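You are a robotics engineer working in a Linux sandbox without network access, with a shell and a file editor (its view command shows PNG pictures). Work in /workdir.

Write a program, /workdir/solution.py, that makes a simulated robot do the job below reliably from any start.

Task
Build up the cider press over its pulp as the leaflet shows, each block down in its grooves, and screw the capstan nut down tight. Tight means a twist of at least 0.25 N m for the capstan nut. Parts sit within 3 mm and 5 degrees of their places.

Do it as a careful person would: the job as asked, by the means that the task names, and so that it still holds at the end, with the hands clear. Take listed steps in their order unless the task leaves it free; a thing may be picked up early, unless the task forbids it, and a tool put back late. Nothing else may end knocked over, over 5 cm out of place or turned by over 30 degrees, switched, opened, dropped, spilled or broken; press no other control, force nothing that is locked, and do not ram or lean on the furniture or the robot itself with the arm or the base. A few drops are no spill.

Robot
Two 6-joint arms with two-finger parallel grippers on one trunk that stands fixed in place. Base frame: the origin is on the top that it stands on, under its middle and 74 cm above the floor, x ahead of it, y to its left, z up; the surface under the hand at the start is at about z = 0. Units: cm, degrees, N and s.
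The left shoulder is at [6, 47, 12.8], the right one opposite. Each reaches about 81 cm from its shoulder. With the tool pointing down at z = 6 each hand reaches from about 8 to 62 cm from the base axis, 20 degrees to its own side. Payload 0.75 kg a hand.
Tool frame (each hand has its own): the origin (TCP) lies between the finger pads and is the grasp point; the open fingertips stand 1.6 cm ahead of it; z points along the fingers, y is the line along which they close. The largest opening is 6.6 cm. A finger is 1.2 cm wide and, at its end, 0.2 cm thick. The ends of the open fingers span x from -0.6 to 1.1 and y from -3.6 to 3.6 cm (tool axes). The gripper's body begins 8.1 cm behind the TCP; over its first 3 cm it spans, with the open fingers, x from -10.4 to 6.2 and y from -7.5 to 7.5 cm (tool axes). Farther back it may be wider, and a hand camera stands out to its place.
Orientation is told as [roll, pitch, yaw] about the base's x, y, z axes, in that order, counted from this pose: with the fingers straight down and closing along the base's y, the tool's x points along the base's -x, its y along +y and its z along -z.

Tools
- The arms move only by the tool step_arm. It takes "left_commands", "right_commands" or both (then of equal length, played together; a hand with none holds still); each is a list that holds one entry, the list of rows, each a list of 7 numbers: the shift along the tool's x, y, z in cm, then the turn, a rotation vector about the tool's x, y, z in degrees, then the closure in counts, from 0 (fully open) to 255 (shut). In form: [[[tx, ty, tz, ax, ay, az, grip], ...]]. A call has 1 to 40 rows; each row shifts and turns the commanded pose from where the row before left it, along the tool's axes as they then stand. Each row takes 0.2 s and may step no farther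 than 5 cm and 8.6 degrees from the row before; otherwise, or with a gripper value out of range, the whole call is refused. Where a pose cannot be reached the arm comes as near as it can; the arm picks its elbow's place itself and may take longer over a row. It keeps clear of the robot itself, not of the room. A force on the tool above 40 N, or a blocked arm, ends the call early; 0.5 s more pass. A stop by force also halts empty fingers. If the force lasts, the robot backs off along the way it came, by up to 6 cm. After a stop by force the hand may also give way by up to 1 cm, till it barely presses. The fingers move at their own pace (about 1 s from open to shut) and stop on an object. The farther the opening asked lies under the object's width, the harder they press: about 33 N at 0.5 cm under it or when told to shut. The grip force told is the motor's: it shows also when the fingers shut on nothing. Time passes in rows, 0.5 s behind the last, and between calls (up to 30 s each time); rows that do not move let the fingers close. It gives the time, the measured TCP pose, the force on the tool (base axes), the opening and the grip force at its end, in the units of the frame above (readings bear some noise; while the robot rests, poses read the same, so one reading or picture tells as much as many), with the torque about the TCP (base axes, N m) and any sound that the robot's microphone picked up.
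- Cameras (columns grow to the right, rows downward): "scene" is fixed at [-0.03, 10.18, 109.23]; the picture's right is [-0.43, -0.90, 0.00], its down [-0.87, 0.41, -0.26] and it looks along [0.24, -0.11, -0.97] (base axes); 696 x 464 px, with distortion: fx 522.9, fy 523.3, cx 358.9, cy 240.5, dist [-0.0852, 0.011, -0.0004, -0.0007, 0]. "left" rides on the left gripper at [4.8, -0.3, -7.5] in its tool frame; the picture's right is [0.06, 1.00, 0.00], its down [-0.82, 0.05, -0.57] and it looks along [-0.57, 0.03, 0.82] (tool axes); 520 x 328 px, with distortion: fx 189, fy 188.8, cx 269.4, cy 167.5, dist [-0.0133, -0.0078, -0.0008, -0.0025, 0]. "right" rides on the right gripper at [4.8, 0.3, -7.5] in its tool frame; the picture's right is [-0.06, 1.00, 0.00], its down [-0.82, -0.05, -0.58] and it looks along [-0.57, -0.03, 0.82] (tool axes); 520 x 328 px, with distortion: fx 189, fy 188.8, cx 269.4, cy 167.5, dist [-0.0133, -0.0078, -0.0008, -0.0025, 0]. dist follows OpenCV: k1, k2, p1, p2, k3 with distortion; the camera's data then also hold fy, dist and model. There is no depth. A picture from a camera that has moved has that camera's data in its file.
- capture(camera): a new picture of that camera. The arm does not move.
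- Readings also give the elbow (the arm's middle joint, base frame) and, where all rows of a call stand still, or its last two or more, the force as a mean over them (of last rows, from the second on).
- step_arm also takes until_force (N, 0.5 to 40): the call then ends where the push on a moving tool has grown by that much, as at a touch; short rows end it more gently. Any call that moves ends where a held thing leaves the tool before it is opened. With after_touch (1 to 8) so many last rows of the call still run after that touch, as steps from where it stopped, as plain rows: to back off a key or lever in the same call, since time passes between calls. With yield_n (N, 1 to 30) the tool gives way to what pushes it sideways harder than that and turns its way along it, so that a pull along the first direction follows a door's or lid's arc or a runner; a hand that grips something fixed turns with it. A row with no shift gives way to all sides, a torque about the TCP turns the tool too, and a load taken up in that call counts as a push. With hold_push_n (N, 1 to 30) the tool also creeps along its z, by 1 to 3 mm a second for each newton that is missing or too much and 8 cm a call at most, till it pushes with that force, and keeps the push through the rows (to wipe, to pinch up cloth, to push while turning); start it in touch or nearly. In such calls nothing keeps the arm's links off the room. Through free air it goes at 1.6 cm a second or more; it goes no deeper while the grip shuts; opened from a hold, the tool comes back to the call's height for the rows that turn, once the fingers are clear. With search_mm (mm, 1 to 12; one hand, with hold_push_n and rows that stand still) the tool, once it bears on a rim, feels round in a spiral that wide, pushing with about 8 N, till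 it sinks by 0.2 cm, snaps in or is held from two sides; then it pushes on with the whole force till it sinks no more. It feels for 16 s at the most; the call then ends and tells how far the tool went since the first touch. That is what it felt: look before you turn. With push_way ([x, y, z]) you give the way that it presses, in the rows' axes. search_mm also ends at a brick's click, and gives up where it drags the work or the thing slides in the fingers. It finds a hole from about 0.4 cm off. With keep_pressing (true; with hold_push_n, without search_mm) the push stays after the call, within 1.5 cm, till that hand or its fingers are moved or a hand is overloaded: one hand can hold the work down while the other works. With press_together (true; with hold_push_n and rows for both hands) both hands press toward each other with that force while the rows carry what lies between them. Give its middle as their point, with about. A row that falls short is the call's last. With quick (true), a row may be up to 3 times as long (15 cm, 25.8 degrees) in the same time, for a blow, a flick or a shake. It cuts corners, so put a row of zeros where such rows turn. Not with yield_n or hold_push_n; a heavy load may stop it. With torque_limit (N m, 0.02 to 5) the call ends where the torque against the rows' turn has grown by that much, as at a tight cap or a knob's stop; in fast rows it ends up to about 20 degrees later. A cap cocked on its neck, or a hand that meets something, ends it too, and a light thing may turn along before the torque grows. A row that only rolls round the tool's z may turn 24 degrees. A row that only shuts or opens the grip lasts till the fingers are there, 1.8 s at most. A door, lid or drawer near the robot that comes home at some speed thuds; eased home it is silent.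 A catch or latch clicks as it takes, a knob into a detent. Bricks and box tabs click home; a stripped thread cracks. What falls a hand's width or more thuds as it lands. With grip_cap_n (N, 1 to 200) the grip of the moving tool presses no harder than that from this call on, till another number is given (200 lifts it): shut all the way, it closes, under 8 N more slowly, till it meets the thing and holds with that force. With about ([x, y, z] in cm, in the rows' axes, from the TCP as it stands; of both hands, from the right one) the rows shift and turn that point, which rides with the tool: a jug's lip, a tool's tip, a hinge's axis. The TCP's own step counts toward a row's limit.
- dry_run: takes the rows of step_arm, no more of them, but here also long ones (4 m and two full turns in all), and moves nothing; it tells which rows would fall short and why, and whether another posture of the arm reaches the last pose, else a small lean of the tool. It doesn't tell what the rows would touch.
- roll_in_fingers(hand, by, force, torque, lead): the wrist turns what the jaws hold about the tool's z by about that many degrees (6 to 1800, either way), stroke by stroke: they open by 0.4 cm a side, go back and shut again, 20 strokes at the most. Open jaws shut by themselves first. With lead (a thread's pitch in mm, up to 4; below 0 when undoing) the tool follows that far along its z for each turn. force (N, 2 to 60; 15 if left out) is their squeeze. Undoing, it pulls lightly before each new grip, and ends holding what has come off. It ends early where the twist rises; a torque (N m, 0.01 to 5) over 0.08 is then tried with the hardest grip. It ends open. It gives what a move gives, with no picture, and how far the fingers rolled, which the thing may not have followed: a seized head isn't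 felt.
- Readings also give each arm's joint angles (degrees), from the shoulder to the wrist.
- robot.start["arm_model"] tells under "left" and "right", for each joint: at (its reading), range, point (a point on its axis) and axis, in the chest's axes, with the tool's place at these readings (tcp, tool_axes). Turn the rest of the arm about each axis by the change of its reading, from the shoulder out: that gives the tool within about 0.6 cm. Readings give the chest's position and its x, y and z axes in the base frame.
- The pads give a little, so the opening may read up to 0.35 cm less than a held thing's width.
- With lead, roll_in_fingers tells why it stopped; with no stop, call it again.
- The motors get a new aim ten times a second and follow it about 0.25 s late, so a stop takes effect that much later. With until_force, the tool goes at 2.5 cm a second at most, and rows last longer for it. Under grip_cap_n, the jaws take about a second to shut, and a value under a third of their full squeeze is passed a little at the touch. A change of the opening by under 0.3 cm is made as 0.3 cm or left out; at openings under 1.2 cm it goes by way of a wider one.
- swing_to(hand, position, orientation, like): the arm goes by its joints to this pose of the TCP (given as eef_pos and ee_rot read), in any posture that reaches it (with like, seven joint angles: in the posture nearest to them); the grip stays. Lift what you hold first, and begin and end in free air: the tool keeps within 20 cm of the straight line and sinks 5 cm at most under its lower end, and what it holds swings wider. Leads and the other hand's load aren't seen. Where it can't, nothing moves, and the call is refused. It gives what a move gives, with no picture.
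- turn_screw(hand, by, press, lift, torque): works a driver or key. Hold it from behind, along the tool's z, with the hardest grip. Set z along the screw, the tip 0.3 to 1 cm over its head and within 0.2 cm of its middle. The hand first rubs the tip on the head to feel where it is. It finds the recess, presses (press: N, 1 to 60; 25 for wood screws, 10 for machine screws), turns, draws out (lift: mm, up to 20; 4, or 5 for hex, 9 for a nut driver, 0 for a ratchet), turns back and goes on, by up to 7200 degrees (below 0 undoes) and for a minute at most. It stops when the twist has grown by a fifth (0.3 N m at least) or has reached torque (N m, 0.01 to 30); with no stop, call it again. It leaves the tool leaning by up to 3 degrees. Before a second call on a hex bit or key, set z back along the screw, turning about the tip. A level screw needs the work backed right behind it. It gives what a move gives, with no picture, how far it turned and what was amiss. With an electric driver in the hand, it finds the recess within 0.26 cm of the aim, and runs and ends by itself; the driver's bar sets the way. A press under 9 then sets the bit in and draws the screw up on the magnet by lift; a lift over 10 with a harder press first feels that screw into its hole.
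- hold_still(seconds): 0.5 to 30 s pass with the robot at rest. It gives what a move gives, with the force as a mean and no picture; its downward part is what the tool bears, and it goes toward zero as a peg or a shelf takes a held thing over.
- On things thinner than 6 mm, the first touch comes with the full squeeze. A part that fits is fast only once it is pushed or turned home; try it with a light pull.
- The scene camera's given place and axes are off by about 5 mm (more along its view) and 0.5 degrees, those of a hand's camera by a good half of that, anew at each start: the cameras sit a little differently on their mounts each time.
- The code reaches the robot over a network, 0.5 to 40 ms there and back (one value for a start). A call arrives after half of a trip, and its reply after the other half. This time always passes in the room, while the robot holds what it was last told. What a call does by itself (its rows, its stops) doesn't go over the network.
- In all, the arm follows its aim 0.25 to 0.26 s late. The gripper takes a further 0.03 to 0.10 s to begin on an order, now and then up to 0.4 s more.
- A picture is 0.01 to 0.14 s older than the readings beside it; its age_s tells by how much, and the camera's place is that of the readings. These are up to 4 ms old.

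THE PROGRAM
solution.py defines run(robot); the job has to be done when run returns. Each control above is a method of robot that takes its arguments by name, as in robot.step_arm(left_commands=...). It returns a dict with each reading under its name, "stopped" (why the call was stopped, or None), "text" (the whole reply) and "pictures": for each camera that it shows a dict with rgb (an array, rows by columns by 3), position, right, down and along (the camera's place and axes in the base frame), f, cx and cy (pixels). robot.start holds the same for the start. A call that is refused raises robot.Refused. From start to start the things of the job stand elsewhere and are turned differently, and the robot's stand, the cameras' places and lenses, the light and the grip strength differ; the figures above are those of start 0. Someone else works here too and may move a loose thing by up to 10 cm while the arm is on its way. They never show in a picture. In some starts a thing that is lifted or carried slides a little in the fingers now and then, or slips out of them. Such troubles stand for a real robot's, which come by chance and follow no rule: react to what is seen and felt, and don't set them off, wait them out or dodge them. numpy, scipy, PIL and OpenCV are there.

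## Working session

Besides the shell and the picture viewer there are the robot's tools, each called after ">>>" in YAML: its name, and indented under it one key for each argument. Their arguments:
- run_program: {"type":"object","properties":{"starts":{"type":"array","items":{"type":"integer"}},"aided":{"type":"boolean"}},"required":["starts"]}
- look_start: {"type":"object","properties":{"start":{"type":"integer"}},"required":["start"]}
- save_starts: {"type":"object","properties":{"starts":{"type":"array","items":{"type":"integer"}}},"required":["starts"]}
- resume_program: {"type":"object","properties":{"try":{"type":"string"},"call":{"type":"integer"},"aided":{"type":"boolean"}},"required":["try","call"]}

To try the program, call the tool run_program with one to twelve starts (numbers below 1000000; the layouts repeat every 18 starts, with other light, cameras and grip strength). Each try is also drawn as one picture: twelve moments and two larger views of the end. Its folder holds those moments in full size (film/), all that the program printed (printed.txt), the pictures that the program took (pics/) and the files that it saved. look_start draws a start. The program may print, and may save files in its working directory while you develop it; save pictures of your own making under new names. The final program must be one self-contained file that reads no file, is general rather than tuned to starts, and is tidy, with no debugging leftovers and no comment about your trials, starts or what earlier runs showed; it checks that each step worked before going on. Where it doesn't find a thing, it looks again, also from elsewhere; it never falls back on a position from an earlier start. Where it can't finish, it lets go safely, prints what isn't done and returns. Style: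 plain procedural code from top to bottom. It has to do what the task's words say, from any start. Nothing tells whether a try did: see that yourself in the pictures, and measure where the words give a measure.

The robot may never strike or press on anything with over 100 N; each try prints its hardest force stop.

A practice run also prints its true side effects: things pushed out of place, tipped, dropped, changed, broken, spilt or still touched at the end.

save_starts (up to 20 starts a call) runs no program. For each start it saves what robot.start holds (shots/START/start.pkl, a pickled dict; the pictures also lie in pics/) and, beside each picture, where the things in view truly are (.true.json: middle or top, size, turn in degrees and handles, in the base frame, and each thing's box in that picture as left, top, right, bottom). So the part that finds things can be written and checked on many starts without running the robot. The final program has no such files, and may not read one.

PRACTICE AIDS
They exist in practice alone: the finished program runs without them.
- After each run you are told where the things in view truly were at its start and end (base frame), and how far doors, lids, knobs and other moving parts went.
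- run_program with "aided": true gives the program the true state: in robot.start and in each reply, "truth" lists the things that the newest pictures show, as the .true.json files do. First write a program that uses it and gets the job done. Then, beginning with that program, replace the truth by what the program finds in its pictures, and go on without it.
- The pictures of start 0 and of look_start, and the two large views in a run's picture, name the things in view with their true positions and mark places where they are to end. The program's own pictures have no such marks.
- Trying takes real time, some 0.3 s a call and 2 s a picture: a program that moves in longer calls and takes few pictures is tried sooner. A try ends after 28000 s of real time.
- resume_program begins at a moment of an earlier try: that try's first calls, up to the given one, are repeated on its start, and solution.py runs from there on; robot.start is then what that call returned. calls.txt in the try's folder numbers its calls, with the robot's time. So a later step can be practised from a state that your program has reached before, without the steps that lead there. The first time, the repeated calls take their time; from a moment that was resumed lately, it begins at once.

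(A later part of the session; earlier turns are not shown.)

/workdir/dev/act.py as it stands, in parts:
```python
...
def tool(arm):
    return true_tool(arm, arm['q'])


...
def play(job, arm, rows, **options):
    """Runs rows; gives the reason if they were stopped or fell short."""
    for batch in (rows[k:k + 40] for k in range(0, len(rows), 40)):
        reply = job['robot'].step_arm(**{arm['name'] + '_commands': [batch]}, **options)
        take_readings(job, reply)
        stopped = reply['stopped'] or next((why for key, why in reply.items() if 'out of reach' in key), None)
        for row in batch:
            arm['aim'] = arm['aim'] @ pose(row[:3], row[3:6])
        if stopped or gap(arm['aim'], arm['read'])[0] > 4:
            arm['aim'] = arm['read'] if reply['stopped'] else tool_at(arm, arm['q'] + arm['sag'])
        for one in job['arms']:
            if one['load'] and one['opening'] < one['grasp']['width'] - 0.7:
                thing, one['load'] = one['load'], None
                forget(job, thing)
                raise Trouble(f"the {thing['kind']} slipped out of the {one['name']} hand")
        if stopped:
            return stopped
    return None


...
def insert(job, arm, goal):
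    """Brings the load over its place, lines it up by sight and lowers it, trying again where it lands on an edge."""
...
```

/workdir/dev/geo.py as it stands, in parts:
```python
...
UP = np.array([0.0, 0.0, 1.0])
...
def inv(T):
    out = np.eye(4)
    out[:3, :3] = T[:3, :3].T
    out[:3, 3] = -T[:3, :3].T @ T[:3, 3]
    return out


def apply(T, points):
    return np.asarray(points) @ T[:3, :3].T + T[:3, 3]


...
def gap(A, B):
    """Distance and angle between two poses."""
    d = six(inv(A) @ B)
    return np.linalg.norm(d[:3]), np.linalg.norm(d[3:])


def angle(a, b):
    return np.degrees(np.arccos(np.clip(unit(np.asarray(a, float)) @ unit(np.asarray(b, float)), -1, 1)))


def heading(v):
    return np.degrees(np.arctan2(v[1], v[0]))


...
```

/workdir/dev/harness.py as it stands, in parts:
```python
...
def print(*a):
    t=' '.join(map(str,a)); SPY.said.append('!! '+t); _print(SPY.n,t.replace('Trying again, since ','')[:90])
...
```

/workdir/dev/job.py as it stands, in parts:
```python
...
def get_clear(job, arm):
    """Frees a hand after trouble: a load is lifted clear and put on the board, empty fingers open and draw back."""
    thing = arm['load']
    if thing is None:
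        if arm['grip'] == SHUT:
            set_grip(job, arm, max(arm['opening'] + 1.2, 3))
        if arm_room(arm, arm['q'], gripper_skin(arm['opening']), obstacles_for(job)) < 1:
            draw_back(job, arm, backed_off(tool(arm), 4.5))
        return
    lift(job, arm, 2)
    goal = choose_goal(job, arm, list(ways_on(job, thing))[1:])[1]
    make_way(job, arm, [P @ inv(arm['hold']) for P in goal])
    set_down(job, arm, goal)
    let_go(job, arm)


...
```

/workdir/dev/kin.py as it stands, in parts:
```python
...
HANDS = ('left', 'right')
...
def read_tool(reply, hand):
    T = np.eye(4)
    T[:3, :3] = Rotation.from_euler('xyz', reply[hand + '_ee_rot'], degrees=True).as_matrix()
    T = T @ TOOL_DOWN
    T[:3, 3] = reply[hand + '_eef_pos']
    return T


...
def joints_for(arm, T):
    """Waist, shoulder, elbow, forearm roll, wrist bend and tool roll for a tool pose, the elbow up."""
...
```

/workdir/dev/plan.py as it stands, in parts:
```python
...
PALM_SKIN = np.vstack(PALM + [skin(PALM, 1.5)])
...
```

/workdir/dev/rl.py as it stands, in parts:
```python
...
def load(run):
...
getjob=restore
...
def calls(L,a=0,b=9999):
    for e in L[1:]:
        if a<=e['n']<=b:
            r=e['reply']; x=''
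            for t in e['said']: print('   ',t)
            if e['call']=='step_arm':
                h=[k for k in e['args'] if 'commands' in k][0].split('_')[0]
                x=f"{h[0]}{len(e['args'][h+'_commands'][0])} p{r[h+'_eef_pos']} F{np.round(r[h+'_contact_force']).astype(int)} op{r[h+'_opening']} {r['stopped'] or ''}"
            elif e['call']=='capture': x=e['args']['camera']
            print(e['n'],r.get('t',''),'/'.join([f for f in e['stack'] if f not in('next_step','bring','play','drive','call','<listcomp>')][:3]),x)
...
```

>>> run_program:
  starts: [198,199,201,202,203,204,205,206,207,208,209,211]
  aided: false

```text
start 198: the program ran to its end; ended at 985 s after 424 calls; force stops 0; side effects: none; picture: runs/029_start198/film.png
truly, at the start (base frame, cm): half plate middle [23.6, 19.9, 2.9], turned -9.0 degrees; half plate middle [40.9, 21.9, 2.9], turned 91.0 degrees; long block middle [22.0, -29.1, 2.4], turned -52.0 degrees; long block middle [48.1, -30.9, 2.4], turned 178.0 degrees; dark block middle [15.9, -15.8, 1.3], turned -87.0 degrees; dark block middle [47.3, -15.8, 2.4], turned -57.0 degrees; thrust bar middle [31.0, 35.0, 2.7], turned 0.0 degrees; brass collar middle [38.0, -30.5, 2.4], turned -90.0 degrees; capstan nut middle [27.2, -38.9, 2.3], turned 70.0 degrees; basket press middle [32.8, 0.5, 11.9], turned -90.0 degrees; cider press board middle [34.0, 0.5, 1.3], turned -90.0 degrees; cider press leaflet middle [62.9, 3.4, 13.3], turned -88.0 degrees
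truly, at the end (base frame, cm): half plate middle [30.5, 0.4, 15.4], turned 90.0 degrees; half plate middle [37.8, 0.5, 15.4], turned -90.0 degrees; long block middle [34.1, -2.8, 16.3], turned 180.0 degrees; long block middle [34.1, 3.8, 16.3], turned 180.0 degrees; dark block middle [30.8, 0.5, 18.3], turned 90.0 degrees; dark block middle [37.4, 0.5, 18.3], turned -90.0 degrees; thrust bar middle [34.0, 0.4, 19.7], turned -180.0 degrees; brass collar middle [34.1, 0.4, 20.6], turned -84.0 degrees; capstan nut middle [34.1, 0.5, 22.1], turned -166.0 degrees; yellow t-shirt middle [42.8, 60.9, 3.3], its own corners (two of the hem, then the upper outer ends) [[41.3, 56.5, 0.1], [40.9, 62.0, 0.1], [40.9, 70.8, 0.1], [48.0, 56.4, 0.1]], the middle of its top edge [43.0, 63.9, 5.7], 19% lying open
The press is built up and the nut is tight (0.65 N m).

start 199: the program ran to its end; ended at 1099 s after 442 calls; force stops 0; side effects: none; picture: runs/029_start199/film.png
truly, at the start (base frame, cm): half plate middle [22.3, 19.5, 2.9], turned -117.0 degrees; half plate middle [39.2, 22.0, 2.9], turned -90.0 degrees; long block middle [26.5, -15.5, 2.4], turned 0.0 degrees; long block middle [45.6, -24.8, 2.4], turned 109.0 degrees; dark block middle [25.9, -30.3, 2.4], turned 89.0 degrees; dark block middle [40.0, -15.5, 2.4], turned 0.0 degrees; thrust bar middle [31.0, 35.0, 2.7], turned 0.0 degrees; brass collar middle [38.0, -30.5, 2.4], turned -90.0 degrees; capstan nut middle [20.2, -33.1, 2.3], turned -94.0 degrees; basket press middle [32.8, 0.5, 11.9], turned -90.0 degrees; cider press board middle [34.0, 0.5, 1.3], turned -90.0 degrees; cider press leaflet middle [62.9, 10.4, 13.3], turned -91.0 degrees
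truly, at the end (base frame, cm): half plate middle [30.4, 0.6, 15.4], turned 90.0 degrees; half plate middle [37.8, 0.6, 15.4], turned -90.0 degrees; long block middle [34.0, -2.6, 16.3], turned 0.0 degrees; long block middle [34.0, 4.0, 16.3], turned 180.0 degrees; dark block middle [30.7, 0.6, 18.3], turned -90.0 degrees; dark block middle [37.3, 0.5, 18.3], turned -90.0 degrees; thrust bar middle [34.0, 0.5, 19.7], turned 0.0 degrees; brass collar middle [34.0, 0.5, 20.6], turned -46.0 degrees; capstan nut middle [34.0, 0.5, 22.1], turned 6.0 degrees; yellow t-shirt middle [42.8, 60.9, 3.3], its own corners (two of the hem, then the upper outer ends) [[41.3, 56.5, 0.1], [40.9, 62.0, 0.1], [40.9, 70.8, 0.1], [48.0, 56.4, 0.1]], the middle of its top edge [43.0, 63.9, 5.7], 19% lying open
Trying again, since the long block lies 0.2 cm beside and 0.0 cm over its place.
Trying again, since the dark block slipped out of the right hand.
The press is built up and the nut is tight (0.69 N m).

start 201: the program ran to its end; ended at 1107 s after 445 calls; force stops 0; side effects: none; picture: runs/029_start201/film.png
truly, at the start (base frame, cm): half plate middle [20.1, 20.7, 2.9], turned 158.0 degrees; half plate middle [41.7, 19.7, 2.9], turned -113.0 degrees; long block middle [16.0, 1.3, 1.0], turned 94.0 degrees; long block middle [44.4, -26.2, 2.4], turned 90.0 degrees; dark block middle [26.5, -22.0, 2.4], turned 0.0 degrees; dark block middle [47.3, -7.7, 2.4], turned 104.0 degrees; thrust bar middle [31.0, 35.0, 2.7], turned 0.0 degrees; brass collar middle [38.0, -30.5, 2.4], turned -90.0 degrees; capstan nut middle [23.8, -33.3, 2.3], turned 61.0 degrees; basket press middle [32.8, 0.5, 11.9], turned -90.0 degrees; cider press board middle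 [34.0, 0.5, 1.3], turned -90.0 degrees; cider press leaflet middle [62.2, 11.5, 13.3], turned -90.0 degrees
truly, at the end (base frame, cm): half plate middle [30.5, 0.6, 15.5], turned 90.0 degrees; half plate middle [37.8, 0.5, 15.4], turned -90.0 degrees; long block middle [34.0, 3.8, 16.3], turned 0.0 degrees; long block middle [34.1, -2.7, 16.3], turned 0.0 degrees; dark block middle [30.7, 0.4, 18.3], turned -89.0 degrees; dark block middle [37.3, 0.5, 18.3], turned 91.0 degrees; thrust bar middle [34.1, 0.4, 19.7], turned -180.0 degrees; brass collar middle [34.0, 0.4, 20.6], turned -114.0 degrees; capstan nut middle [34.0, 0.5, 22.1], turned 118.0 degrees; yellow t-shirt middle [42.8, 60.9, 3.3], its own corners (two of the hem, then the upper outer ends) [[41.3, 56.5, 0.1], [40.9, 62.0, 0.1], [40.9, 70.8, 0.1], [48.0, 56.4, 0.1]], the middle of its top edge [43.0, 63.9, 5.7], 19% lying open
Trying again, since the half plate lies 0.2 cm beside and -0.0 cm over its place.
The press is built up and the nut is tight (0.61 N m).

start 202: the program ran to its end; ended at 956 s after 429 calls; force stops 0; side effects: none; picture: runs/029_start202/film.png
truly, at the start (base frame, cm): half plate middle [18.9, 22.5, 2.9], turned 8.0 degrees; half plate middle [39.2, 22.0, 2.9], turned -90.0 degrees; long block middle [25.2, -20.9, 2.4], turned 148.0 degrees; long block middle [43.0, -28.0, 2.4], turned -84.0 degrees; dark block middle [25.3, -27.2, 2.4], turned -6.0 degrees; dark block middle [43.4, -13.4, 2.4], turned -24.0 degrees; thrust bar middle [31.0, 35.0, 2.7], turned 0.0 degrees; brass collar middle [38.0, -30.5, 2.4], turned -90.0 degrees; capstan nut middle [26.4, -36.9, 2.3], turned -156.0 degrees; basket press middle [32.8, 0.5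, 11.9], turned -90.0 degrees; cider press board middle [34.0, 0.5, 1.3], turned -90.0 degrees; cider press leaflet middle [63.2, -2.0, 13.3], turned -97.0 degrees
truly, at the end (base frame, cm): half plate middle [30.5, 0.5, 15.4], turned 90.0 degrees; half plate middle [37.8, 0.5, 15.4], turned -90.0 degrees; long block middle [34.0, -2.7, 16.3], turned 180.0 degrees; long block middle [34.1, 3.8, 16.3], turned 0.0 degrees; dark block middle [30.7, 0.5, 18.3], turned 90.0 degrees; dark block middle [37.3, 0.5, 18.3], turned -90.0 degrees; thrust bar middle [34.1, 0.5, 19.7], turned 0.0 degrees; brass collar middle [34.0, 0.4, 20.6], turned -154.0 degrees; capstan nut middle [34.0, 0.5, 22.1], turned -100.0 degrees; yellow t-shirt middle [42.8, 60.9, 3.3], its own corners (two of the hem, then the upper outer ends) [[41.3, 56.5, 0.1], [40.9, 62.0, 0.1], [40.9, 70.8, 0.1], [48.0, 56.4, 0.1]], the middle of its top edge [43.0, 63.9, 5.7], 19% lying open
Trying again, since the nut slipped out of the right hand.
The press is built up and the nut is tight (0.65 N m).

start 203: the program ran to its end; ended at 932 s after 403 calls; force stops 0; side effects: none; picture: runs/029_start203/film.png
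truly, at the start (base frame, cm): half plate middle [22.0, 20.5, 2.9], turned -31.0 degrees; half plate middle [39.2, 22.0, 2.9], turned -90.0 degrees; long block middle [17.6, -33.5, 1.3], turned 88.0 degrees; long block middle [37.2, -38.3, 2.4], turned 140.0 degrees; dark block middle [26.0, -43.4, 1.0], turned 10.0 degrees; dark block middle [45.4, -21.0, 2.4], turned 156.0 degrees; thrust bar middle [31.0, 35.0, 2.7], turned 0.0 degrees; brass collar middle [38.0, -30.5, 2.4], turned -90.0 degrees; capstan nut middle [24.4, -28.9, 2.3], turned 77.0 degrees; yellow t-shirt middle [42.8, 60.9, 3.3], its own corners (two of the hem, then the upper outer ends) [[41.3, 56.5, 0.1], [40.9, 62.0, 0.1], [40.9, 70.8, 0.1], [48.0, 56.4, 0.1]], the middle of its top edge [43.0, 63.9, 5.7], 19% lying open; basket press middle [32.8, 0.5, 11.9], turned -90.0 degrees; cider press board middle [34.0, 0.5, 1.3], turned -90.0 degrees
truly, at the end (base frame, cm): half plate middle [30.3, 0.6, 15.5], turned 90.0 degrees; half plate middle [37.7, 0.5, 15.4], turned -90.0 degrees; long block middle [34.1, 3.9, 16.3], turned 180.0 degrees; long block middle [34.0, -2.8, 16.3], turned -1.0 degrees; dark block middle [37.3, 0.5, 18.3], turned -91.0 degrees; dark block middle [30.7, 0.5, 18.3], turned 89.0 degrees; thrust bar middle [34.0, 0.5, 19.7], turned 179.0 degrees; brass collar middle [34.0, 0.5, 20.6], turned -130.0 degrees; capstan nut middle [34.0, 0.5, 22.1], turned 67.0 degrees; yellow t-shirt middle [42.8, 60.9, 3.3], its own corners (two of the hem, then the upper outer ends) [[41.3, 56.5, 0.1], [40.9, 62.0, 0.1], [40.9, 70.8, 0.1], [48.0, 56.4, 0.1]], the middle of its top edge [43.0, 63.9, 5.7], 19% lying open
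Trying again, since the nut slipped out of the right hand.
The press is built up and the nut is tight (0.66 N m).

start 204: the program ran to its end; ended at 935 s after 374 calls; force stops 0; side effects: none; picture: runs/029_start204/film.png
truly, at the start (base frame, cm): half plate middle [18.5, 21.6, 2.8], turned 16.0 degrees; half plate middle [42.2, 20.8, 2.9], turned 42.0 degrees; long block middle [24.4, -14.3, 2.4], turned 10.0 degrees; long block middle [49.3, -26.0, 2.4], turned -163.0 degrees; dark block middle [24.5, -38.4, 2.4], turned 87.0 degrees; dark block middle [45.2, -17.4, 2.4], turned -33.0 degrees; thrust bar middle [31.0, 35.0, 2.7], turned 0.0 degrees; brass collar middle [38.0, -30.5, 2.4], turned -90.0 degrees; capstan nut middle [16.9, -2.7, 1.4], turned 88.0 degrees; basket press middle [32.8, 0.5, 11.9], turned -90.0 degrees; cider press board middle [34.0, 0.5, 1.3], turned -90.0 degrees; cider press leaflet middle [63.4, 4.2, 13.3], turned -92.0 degrees
truly, at the end (base frame, cm): half plate middle [30.4, 0.5, 15.4], turned 90.0 degrees; half plate middle [37.7, 0.5, 15.4], turned -90.0 degrees; long block middle [34.0, -2.8, 16.3], turned 0.0 degrees; long block middle [34.0, 3.8, 16.3], turned -180.0 degrees; dark block middle [37.3, 0.5, 18.3], turned -90.0 degrees; dark block middle [30.7, 0.5, 18.3], turned -90.0 degrees; thrust bar middle [34.1, 0.4, 19.7], turned 0.0 degrees; brass collar middle [34.0, 0.5, 20.6], turned 74.0 degrees; capstan nut middle [34.0, 0.5, 22.1], turned 35.0 degrees; yellow t-shirt middle [42.8, 60.9, 3.3], its own corners (two of the hem, then the upper outer ends) [[41.3, 56.5, 0.1], [40.9, 62.0, 0.1], [40.9, 70.8, 0.1], [48.0, 56.4, 0.1]], the middle of its top edge [43.0, 63.9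, 5.7], 19% lying open
Trying again, since the half plate is not where it was.
The press is built up and the nut is tight (0.74 N m).

start 205: the program ran to its end; ended at 914 s after 388 calls; force stops 0; side effects: none; picture: runs/029_start205/film.png
truly, at the start (base frame, cm): half plate middle [17.8, 20.9, 2.7], turned 152.0 degrees; half plate middle [39.2, 22.0, 2.9], turned -90.0 degrees; long block middle [26.5, -15.5, 2.4], turned 0.0 degrees; long block middle [28.8, -38.0, 2.4], turned 180.0 degrees; dark block middle [19.1, -21.4, 2.4], turned -166.0 degrees; dark block middle [40.0, -15.5, 2.4], turned 0.0 degrees; thrust bar middle [31.0, 35.0, 2.7], turned 0.0 degrees; brass collar middle [38.0, -30.5, 2.4], turned -90.0 degrees; capstan nut middle [27.0, -31.5, 2.3], turned -90.0 degrees; basket press middle [32.8, 0.5, 11.9], turned -90.0 degrees; cider press board middle [34.0, 0.5, 1.3], turned -90.0 degrees; cider press leaflet middle [65.4, 0.8, 13.3], turned -89.0 degrees
truly, at the end (base frame, cm): half plate middle [30.4, 0.5, 15.5], turned 90.0 degrees; half plate middle [37.7, 0.5, 15.4], turned -90.0 degrees; long block middle [34.0, -2.8, 16.3], turned 0.0 degrees; long block middle [34.1, 3.8, 16.3], turned 0.0 degrees; dark block middle [30.8, 0.4, 18.3], turned -90.0 degrees; dark block middle [37.4, 0.4, 18.3], turned -90.0 degrees; thrust bar middle [34.0, 0.4, 19.7], turned -180.0 degrees; brass collar middle [34.1, 0.4, 20.6], turned -59.0 degrees; capstan nut middle [34.0, 0.5, 22.1], turned -53.0 degrees; yellow t-shirt middle [42.8, 60.9, 3.3], its own corners (two of the hem, then the upper outer ends) [[41.3, 56.5, 0.1], [40.9, 62.0, 0.1], [40.9, 70.8, 0.1], [48.0, 56.4, 0.1]], the middle of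 its top edge [43.0, 63.9, 5.7], 19% lying open
The press is built up and the nut is tight (0.63 N m).

start 206: the program ran to its end; ended at 1047 s after 425 calls; force stops 0; side effects: none; picture: runs/029_start206/film.png
truly, at the start (base frame, cm): half plate middle [17.0, 24.4, 2.6], turned -157.0 degrees; half plate middle [43.5, 21.5, 2.9], turned -170.0 degrees; long block middle [26.7, -24.6, 2.4], turned -32.0 degrees; long block middle [47.9, -27.5, 2.4], turned -110.0 degrees; dark block middle [16.6, -24.7, 1.9], turned -113.0 degrees; dark block middle [46.9, -15.0, 2.4], turned -149.0 degrees; thrust bar middle [31.0, 35.0, 2.7], turned 0.0 degrees; brass collar middle [38.0, -30.5, 2.4], turned -90.0 degrees; capstan nut middle [17.5, -35.1, 1.7], turned -17.0 degrees; basket press middle [32.8, 0.5, 11.9], turned -90.0 degrees; cider press board middle [34.0, 0.5, 1.3], turned -90.0 degrees; cider press leaflet middle [63.1, 7.2, 13.3], turned -91.0 degrees
truly, at the end (base frame, cm): half plate middle [30.4, 0.4, 15.5], turned 90.0 degrees; half plate middle [37.7, 0.4, 15.5], turned -90.0 degrees; long block middle [34.0, -2.8, 16.3], turned 180.0 degrees; long block middle [34.1, 3.8, 16.3], turned 179.0 degrees; dark block middle [37.3, 0.5, 18.3], turned 90.0 degrees; dark block middle [30.7, 0.5, 18.3], turned -90.0 degrees; thrust bar middle [34.0, 0.6, 19.7], turned 180.0 degrees; brass collar middle [34.0, 0.5, 20.6], turned 134.0 degrees; capstan nut middle [17.4, -35.1, 1.7], turned -18.0 degrees; yellow t-shirt middle [42.8, 60.9, 3.3], its own corners (two of the hem, then the upper outer ends) [[41.3, 56.5, 0.1], [40.9, 62.0, 0.1], [40.9, 70.8, 0.1], [48.0, 56.4, 0.1]], the middle of its top edge [43.0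, 63.9, 5.7], 19% lying open
Trying again, since the right arm cannot reach there.
Trying again, since the right arm was stopped: row 2 (row 2: the arm would meet the robot's body; short by 0.6 cm and 0.0 degrees).
Trying again, since the right arm was stopped: row 2 (row 2: the arm would meet the robot's body; short by 0.7 cm and 0.0 degrees).
Trying again, since the right arm was stopped: row 2 (row 2: the arm would meet the robot's body; short by 0.6 cm and 0.0 degrees).
Trying again, since the right arm was stopped: row 7 (row 7: the arm would meet the robot's body; short by 0.6 cm and 0.0 degrees).
Trying again, since the right arm was stopped: row 2 (row 2: the arm would meet the robot's body; short by 0.6 cm and 0.0 degrees).
Trying again, since the right arm was stopped: row 5 (row 5: the arm would meet the robot's body; short by 0.4 cm and 0.0 degrees).
Trying again, since the right arm was stopped: row 1 (row 1: the arm would meet the robot's body; short by 0.9 cm and 0.0 degrees).
Trying again, since the right arm was stopped: row 1 (row 1: the arm would meet the robot's body; short by 0.5 cm and 1.0 degrees).
Trying again, since the right arm was stopped: row 4 (row 4: the arm would meet the robot's body; short by 0.6 cm and 0.0 degrees).
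Not done: a nut is not in its place, the nut is not tight.

start 207: the program ran to its end; ended at 1312 s after 429 calls; force stops 0; side effects: none; picture: runs/029_start207/film.png
truly, at the start (base frame, cm): half plate middle [24.1, 19.9, 2.9], turned -141.0 degrees; half plate middle [40.7, 20.8, 2.9], turned -80.0 degrees; long block middle [16.6, -2.1, 1.0], turned -85.0 degrees; long block middle [36.4, -23.0, 2.4], turned -39.0 degrees; dark block middle [17.4, -26.8, 2.1], turned 5.0 degrees; dark block middle [51.9, -13.1, 1.0], turned 93.0 degrees; thrust bar middle [31.0, 35.0, 2.7], turned 0.0 degrees; brass collar middle [38.0, -30.5, 2.4], turned -90.0 degrees; capstan nut middle [20.0, -37.6, 2.3], turned 176.0 degrees; basket press middle [32.8, 0.5, 11.9], turned -90.0 degrees; cider press board middle [34.0, 0.5, 1.3], turned -90.0 degrees; cider press leaflet middle [63.4, 1.5, 13.3], turned -91.0 degrees
truly, at the end (base frame, cm): half plate middle [30.4, 0.5, 15.4], turned 90.0 degrees; half plate middle [37.8, 0.5, 15.4], turned -90.0 degrees; long block middle [34.0, 3.8, 16.3], turned 180.0 degrees; long block middle [33.9, -2.8, 16.3], turned 0.0 degrees; dark block middle [30.7, 0.5, 18.3], turned 90.0 degrees; dark block middle [37.3, 0.5, 18.3], turned 90.0 degrees; thrust bar middle [34.0, 0.5, 19.7], turned 1.0 degrees; brass collar middle [34.1, 0.4, 20.6], turned -168.0 degrees; capstan nut middle [34.0, 0.5, 22.1], turned -84.0 degrees; yellow t-shirt middle [42.8, 60.9, 3.3], its own corners (two of the hem, then the upper outer ends) [[41.3, 56.5, 0.1], [40.9, 62.0, 0.1], [40.9, 70.8, 0.1], [48.0, 56.4, 0.1]], the middle of its top edge [43.0, 63.9, 5.7], 19% lying open
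Trying again, since the half plate is not where it was.
Trying again, since the dark block is not where it was.
The press is built up and the nut is tight (0.66 N m).

start 208: the program ran to its end; ended at 932 s after 372 calls; force stops 0; side effects: none; picture: runs/029_start208/film.png
truly, at the start (base frame, cm): half plate middle [18.3, 22.6, 2.7], turned -105.0 degrees; half plate middle [42.6, 14.9, 2.9], turned 56.0 degrees; long block middle [20.0, -20.8, 2.4], turned -145.0 degrees; long block middle [43.5, -28.3, 2.4], turned -15.0 degrees; dark block middle [24.8, -33.0, 2.4], turned -95.0 degrees; dark block middle [39.5, -18.8, 2.4], turned -27.0 degrees; thrust bar middle [31.0, 30.0, 2.7], turned 0.0 degrees; brass collar middle [38.0, -35.5, 2.4], turned -90.0 degrees; capstan nut middle [17.4, -35.7, 1.7], turned -61.0 degrees; basket press middle [32.8, -4.5, 11.9], turned -90.0 degrees; cider press board middle [34.0, -4.5, 1.3], turned -90.0 degrees; cider press leaflet middle [62.2, -10.8, 13.3], turned -92.0 degrees
truly, at the end (base frame, cm): half plate middle [37.7, -4.5, 15.4], turned -90.0 degrees; half plate middle [30.4, -4.5, 15.4], turned 90.0 degrees; long block middle [34.0, -1.2, 16.3], turned 180.0 degrees; long block middle [34.0, -7.8, 16.3], turned 0.0 degrees; dark block middle [37.3, -4.4, 18.3], turned -90.0 degrees; dark block middle [30.7, -4.5, 18.3], turned -90.0 degrees; thrust bar middle [33.9, -4.5, 19.7], turned -179.0 degrees; brass collar middle [34.1, -4.5, 20.6], turned 146.0 degrees; capstan nut middle [34.0, -4.5, 22.1], turned 46.0 degrees; yellow t-shirt middle [42.8, 55.9, 3.3], its own corners (two of the hem, then the upper outer ends) [[41.3, 51.5, 0.1], [40.9, 57.0, 0.1], [40.9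, 65.8, 0.1], [48.0, 51.4, 0.1]], the middle of its top edge [43.0, 58.9, 5.7], 19% lying open
Trying again, since the dark block slipped out of the right hand.
The press is built up and the nut is tight (0.63 N m).

start 209: the program ran to its end; ended at 1046 s after 463 calls; force stops 0; side effects: none; picture: runs/029_start209/film.png
truly, at the start (base frame, cm): half plate middle [18.8, 23.0, 2.8], turned -60.0 degrees; half plate middle [42.0, 16.9, 2.9], turned 174.0 degrees; long block middle [19.3, -15.7, 2.4], turned 178.0 degrees; long block middle [41.0, -37.4, 2.4], turned 146.0 degrees; dark block middle [26.5, -22.0, 2.4], turned 0.0 degrees; dark block middle [37.7, -19.7, 2.4], turned 58.0 degrees; thrust bar middle [31.0, 35.0, 2.7], turned 0.0 degrees; brass collar middle [38.0, -30.5, 2.4], turned -90.0 degrees; capstan nut middle [22.0, -29.4, 2.3], turned -75.0 degrees; basket press middle [32.8, 0.5, 11.9], turned -90.0 degrees; cider press board middle [34.0, 0.5, 1.3], turned -90.0 degrees
truly, at the end (base frame, cm): half plate middle [37.6, 0.7, 15.4], turned -90.0 degrees; half plate middle [30.4, 0.7, 15.4], turned 90.0 degrees; long block middle [34.1, -2.6, 16.3], turned 179.0 degrees; long block middle [34.1, 3.9, 16.3], turned 0.0 degrees; dark block middle [30.8, 0.6, 18.3], turned -90.0 degrees; dark block middle [37.4, 0.6, 18.3], turned 90.0 degrees; thrust bar middle [33.9, 0.6, 19.7], turned 0.0 degrees; brass collar middle [34.1, 0.5, 20.6], turned -73.0 degrees; capstan nut middle [34.0, 0.5, 22.1], turned -4.0 degrees; yellow t-shirt middle [42.8, 60.9, 3.3], its own corners (two of the hem, then the upper outer ends) [[41.3, 56.5, 0.1], [40.9, 62.0, 0.1], [40.9, 70.8, 0.1], [48.0, 56.4, 0.1]],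 the middle of its top edge [43.0, 63.9, 5.7], 19% lying open
Trying again, since the long block lies 0.2 cm beside and -0.0 cm over its place.
The press is built up and the nut is tight (0.71 N m).

start 211: the program ran to its end; ended at 919 s after 392 calls; force stops 0; side effects: none; picture: runs/029_start211/film.png
truly, at the start (base frame, cm): half plate middle [20.5, 23.9, 2.9], turned -164.0 degrees; half plate middle [39.7, 20.5, 2.9], turned -135.0 degrees; long block middle [26.8, -13.6, 2.4], turned 0.0 degrees; long block middle [43.8, -28.7, 2.4], turned -105.0 degrees; dark block middle [26.5, -22.0, 2.4], turned 0.0 degrees; dark block middle [40.0, -15.5, 2.4], turned 0.0 degrees; thrust bar middle [31.0, 35.0, 2.7], turned 0.0 degrees; brass collar middle [38.0, -30.5, 2.4], turned -90.0 degrees; capstan nut middle [19.6, -29.7, 2.3], turned -7.0 degrees; basket press middle [32.8, 0.5, 11.9], turned -90.0 degrees; cider press board middle [34.0, 0.5, 1.3], turned -90.0 degrees; cider press leaflet middle [64.2, -2.5, 13.3], turned -88.0 degrees
truly, at the end (base frame, cm): half plate middle [30.3, 0.6, 15.4], turned 90.0 degrees; half plate middle [37.7, 0.5, 15.4], turned -90.0 degrees; long block middle [34.0, -2.7, 16.3], turned 0.0 degrees; long block middle [34.1, 3.9, 16.3], turned 0.0 degrees; dark block middle [30.8, 0.4, 18.3], turned 89.0 degrees; dark block middle [37.3, 0.4, 18.3], turned -90.0 degrees; thrust bar middle [34.1, 0.4, 19.7], turned 180.0 degrees; brass collar middle [34.1, 0.5, 20.6], turned -61.0 degrees; capstan nut middle [34.0, 0.5, 22.1], turned -165.0 degrees; yellow t-shirt middle [42.8, 60.9, 3.3], its own corners (two of the hem, then the upper outer ends) [[41.3, 56.5, 0.1], [40.9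, 62.0, 0.1], [40.9, 70.8, 0.1], [48.0, 56.4, 0.1]], the middle of its top edge [43.0, 63.9, 5.7], 19% lying open
The press is built up and the nut is tight (0.64 N m).
```

```bash
cd /workdir; grep -n "" runs/029_start206/calls.txt | sed -n '335,380p' | cut -c1-200; ls runs | grep -E "start(8|26|44|62|80|98)$"
```

```text
335:335 774.8 s step_arm
336:336 776.5 s step_arm
337:337 776.6 s capture
338:338 776.6 s capture
339:339 791.1 s step_arm
340:340 791.2 s capture
341:341 795.2 s step_arm
342:342 795.2 s capture
343:343 796.6 s step_arm
344:344 798.4 s step_arm
345:345 803.5 s step_arm
346:346 803.6 s capture
347:347 805.0 s capture
348:348 805.1 s capture
349:349 816.2 s step_arm
350:350 816.2 s capture
351:351 825.0 s step_arm
352:352 825.0 s capture
353:353 826.3 s step_arm
354:354 828.1 s step_arm
355:355 832.6 s step_arm
356:356 832.6 s capture
357:357 834.6 s capture
358:358 834.7 s capture
359:359 844.6 s step_arm
360:360 844.6 s capture
361:361 853.5 s step_arm
362:362 853.5 s capture
363:363 854.9 s step_arm
364:364 856.6 s step_arm
365:365 861.4 s step_arm
366:366 861.4 s capture
367:367 862.9 s capture
368:368 862.9 s capture
369:369 872.7 s step_arm
370:370 872.7 s capture
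371:371 883.4 s step_arm
372:372 886.6 s step_arm
373:373 886.6 s capture
374:374 894.6 s step_arm
375:375 894.6 s capture
376:376 897.2 s capture
377:377 897.2 s capture
378:378 909.5 s step_arm
379:379 909.5 s capture
380:380 916.1 s step_arm
002_start8
005_start26
006_start26
023_start62
024_start80
026_start98
027_start98
028_start98
```

View /workdir/runs/029_start206/film.png

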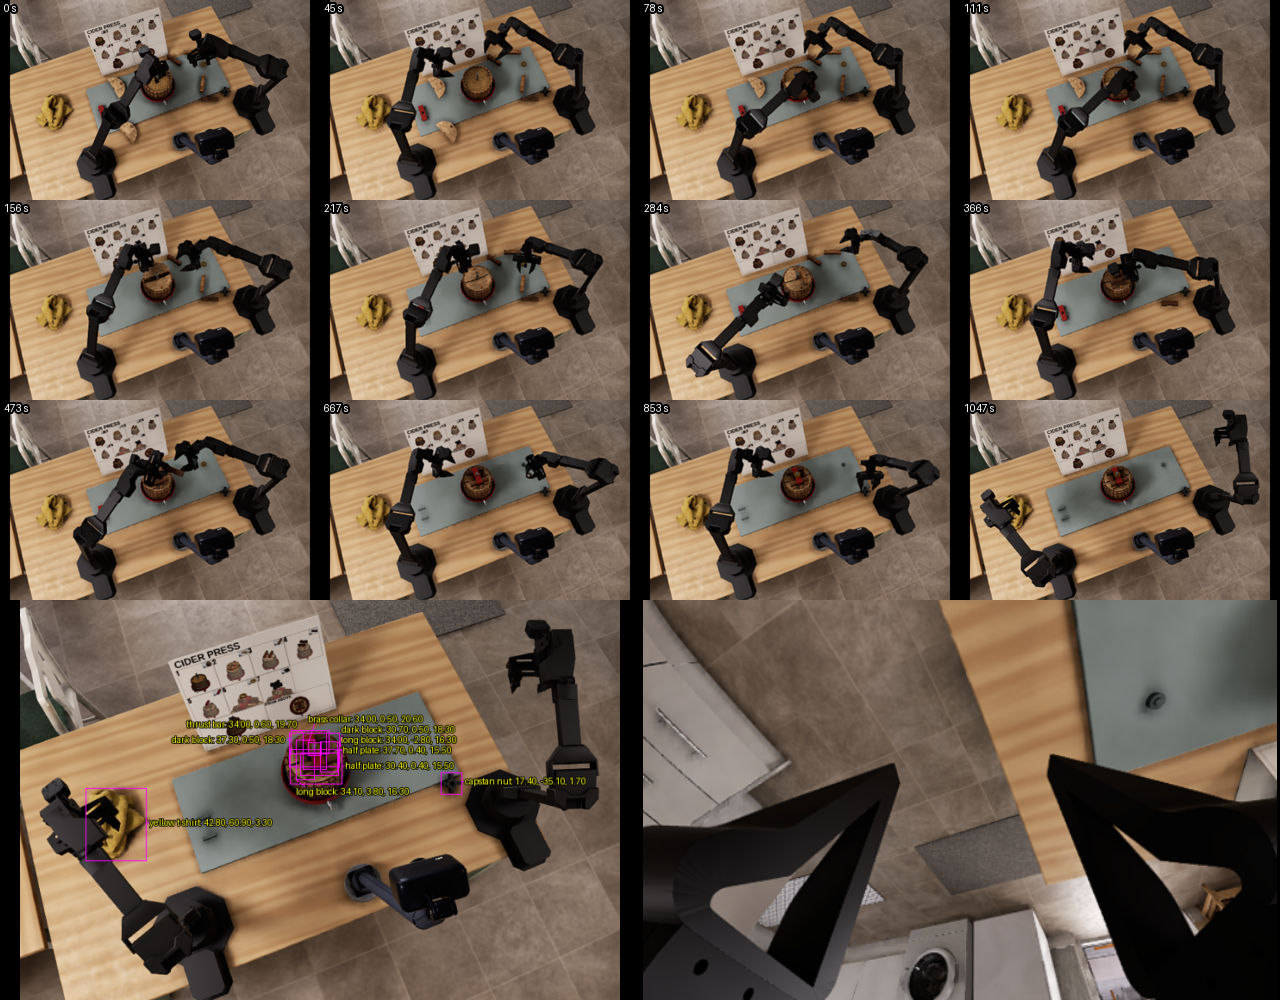

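```bash
cd /workdir/dev; export OPENBLAS_NUM_THREADS=1; cat > c29.py <<'E'
from rl import *
for r in sys.argv[1:]:
    L=load(r)
    for e in L[1:]:
        if e['job'] and 'take' in e['stack'] and e['call']=='step_arm' and ('set_grip' in e['stack'] or 'body' in str(e['reply'].get('stopped'))+str([v for k,v in e['reply'].items() if 'out of reach' in k])):
            h=[k for k in e['args'] if 'commands' in k][0].split('_')[0]; X=read_tool(e['reply'],h); j=getjob(L[e['n']+1]['job']); a=j['arms'][HANDS.index(h)]
            if np.hypot(*(X[:3,3]-a['shoulder'])[:2])>20: continue
            P=apply(X,PALM_SKIN); d=np.linalg.norm(P-a['shoulder'],axis=1); 
            print(r,e['n'],'OK ' if 'set_grip' in e['stack'] else 'BLK',e['reply'][h+'_eef_pos'],e['reply'][h+'_ee_rot'],'q',a['q'].round().astype(int),'d %.1f'%d.min(),PALM_SKIN[d.argmin()].round(0),'drift',(tool(a)-X)[:3,3].round(1),round(gap(tool(a),X)[1],1),e['reply'][h+'_opening'])
E
python3 c29.py 023:62 024:80 026:98 027:98 027:100 027:120 026:100; python3 - <<'E'
import json,glob,os,sys
sys.path.insert(0,'.')
from rl import *
d='/workdir/runs/029_start206/pics/'
fs=sorted(glob.glob(d+'*right.json'),key=lambda p:int(os.path.basename(p).split('_')[0]))
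L=load('027:98'); job=getjob(L[5]['job']); a=job['arms'][1]
for f in fs[-30:]:
    j=json.load(open(f)); C=np.eye(4); C[:3,:3]=np.c_[j['right'],j['down'],j['along']]; C[:3,3]=j['position']
    X=C@inv(a['mount']); 
    if np.hypot(*(X[:3,3]-a['shoulder'])[:2])<20:
        P=apply(X,PALM_SKIN); dd=np.linalg.norm(P-a['shoulder'],axis=1)
        print(os.path.basename(f),X[:3,3].round(1),joints_for(a,X).round().astype(int),'lean',round(angle(-X[:3,2],UP)),'yaw',round(heading(-X[:3,0])),'d %.1f'%dd.min())
E
```

```text
027:98 391 BLK [17.46, -35.91, 8.22] [-8.6, -13.3, 164.6] q [  25  -19  137   17   67 -146] d 8.9 [-2.  8. -7.] drift [-0.4 -0.6  0.2] 4.6 6.59
027:98 398 BLK [17.89, -35.9, 7.72] [6.8, 13.4, -16.4] q [ 26 -16 137  15  66  36] d 9.3 [ 2. -8. -7.] drift [-0.3 -0.8  0.2] 4.3 6.59
027:98 405 BLK [17.82, -35.7, 7.04] [-7.2, -21.6, 164.5] q [  21   -9  135   20   69 -152] d 10.0 [-2.  8. -7.] drift [-0.4 -0.8  0.1] 4.1 6.59
027:98 412 BLK [17.11, -35.83, 8.45] [-6.1, -13.7, 163.4] q [  27  -18  136   15   68 -142] d 8.8 [-2.  8. -7.] drift [-0.4 -0.8  0.2] 4.3 6.59
027:98 421 BLK [17.01, -36.07, 8.89] [-6.2, -14.0, 163.9] q [  27  -19  136   15   70 -143] d 8.8 [-2.  8. -7.] drift [-0.3 -0.7  0.2] 4.2 6.59
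027:98 430 BLK [18.09, -35.99, 6.82] [5.7, 22.5, -16.2] q [ 20  -7 134  19  69  28] d 10.3 [ 2. -8. -7.] drift [-0.4 -0.8  0.2] 4.3 6.59
027:98 439 BLK [16.56, -36.35, 9.94] [-7.6, -6.8, 162.4] q [  32  -27  138   11   69 -134] d 7.7 [-2.  8. -7.] drift [-0.3 -0.7  0.2] 4.2 6.59
027:98 448 BLK [17.15, -36.42, 9.47] [6.3, 6.7, -18.2] q [ 32 -25 137  10  68  46] d 8.1 [ 2. -8. -7.] drift [-0.3 -0.7  0.3] 4.3 6.59
027:98 457 BLK [18.13, -35.96, 7.19] [6.9, 16.0, -16.0] q [ 23 -13 136  17  66  32] d 9.7 [ 2. -8. -7.] drift [-0.4 -0.8  0.3] 4.6 6.59
027:100 304 OK  [17.2, -35.34, 3.11] [-13.2, 5.1, 30.8] q [ 58  -4 138 -11  57  33] d 10.7 [ 6. -2. -7.] drift [1.4 0.5 0.3] 2.2 5.75
027:120 419 OK  [16.2, -33.03, 3.07] [6.3, 0.1, -168.4] q [  59   -6  139   -5   52 -129] d 10.2 [-13.   2.  -8.] drift [ 0.6 -0.8  0.4] 7.5 5.75
026:100 494 OK  [17.15, -35.37, 3.24] [-13.2, 2.1, 31.7] q [ 59  -6 140 -13  56  36] d 10.3 [ 6. -2. -7.] drift [1.3 0.6 0.3] 2.2 5.75
381_right.json [ 18.5 -35.2   4.5] [ 18   3 133  23  68  20] lean 30 yaw -14 d 11.8
390_right.json [ 19.4 -36.2   9.3] [ 16  -4 128  20  79  25] lean 29 yaw -15 d 12.5
392_right.json [ 18.3 -35.3   4.3] [ 18   3 133  23  68  20] lean 31 yaw -14 d 11.8
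400_right.json [ 19.3 -36.3   9.8] [ 16  -4 127  20  81  24] lean 29 yaw -14 d 12.6
403_right.json [ 18.2 -35.3   4.8] [ 19   3 133  23  69  22] lean 30 yaw -15 d 11.7
411_right.json [ 18.7 -36.1  10. ] [ 20 -12 130  18  76  31] lean 22 yaw -16 d 11.4
421_right.json [ 19.2 -36.5   9.8] [ 15  -5 127  20  81  24] lean 30 yaw -14 d 12.4
424_right.json [ 18.5 -35.4   5.2] [ 18   1 133  22  69  22] lean 29 yaw -15 d 11.6
432_right.json [ 18.8 -36.3   9.5] [ 20 -11 130  18  75  29] lean 22 yaw -16 d 11.3
440_right.json [ 19.  -36.3   9.6] [ 16  -5 128  20  80  25] lean 30 yaw -15 d 12.3
442_right.json [ 18.  -35.4   4.8] [ 18   3 133  23  69  22] lean 31 yaw -15 d 11.5
452_right.json [ 19.5 -36.4   8.9] [ 16  -3 128  20  79  24] lean 30 yaw -14 d 12.6
455_right.json [ 18.6 -35.3   4.4] [ 18   2 133  23  67  21] lean 29 yaw -15 d 11.8
466_right.json [ 18.6 -36.1   9.4] [ 20 -10 130  18  76  30] lean 23 yaw -16 d 11.2
```

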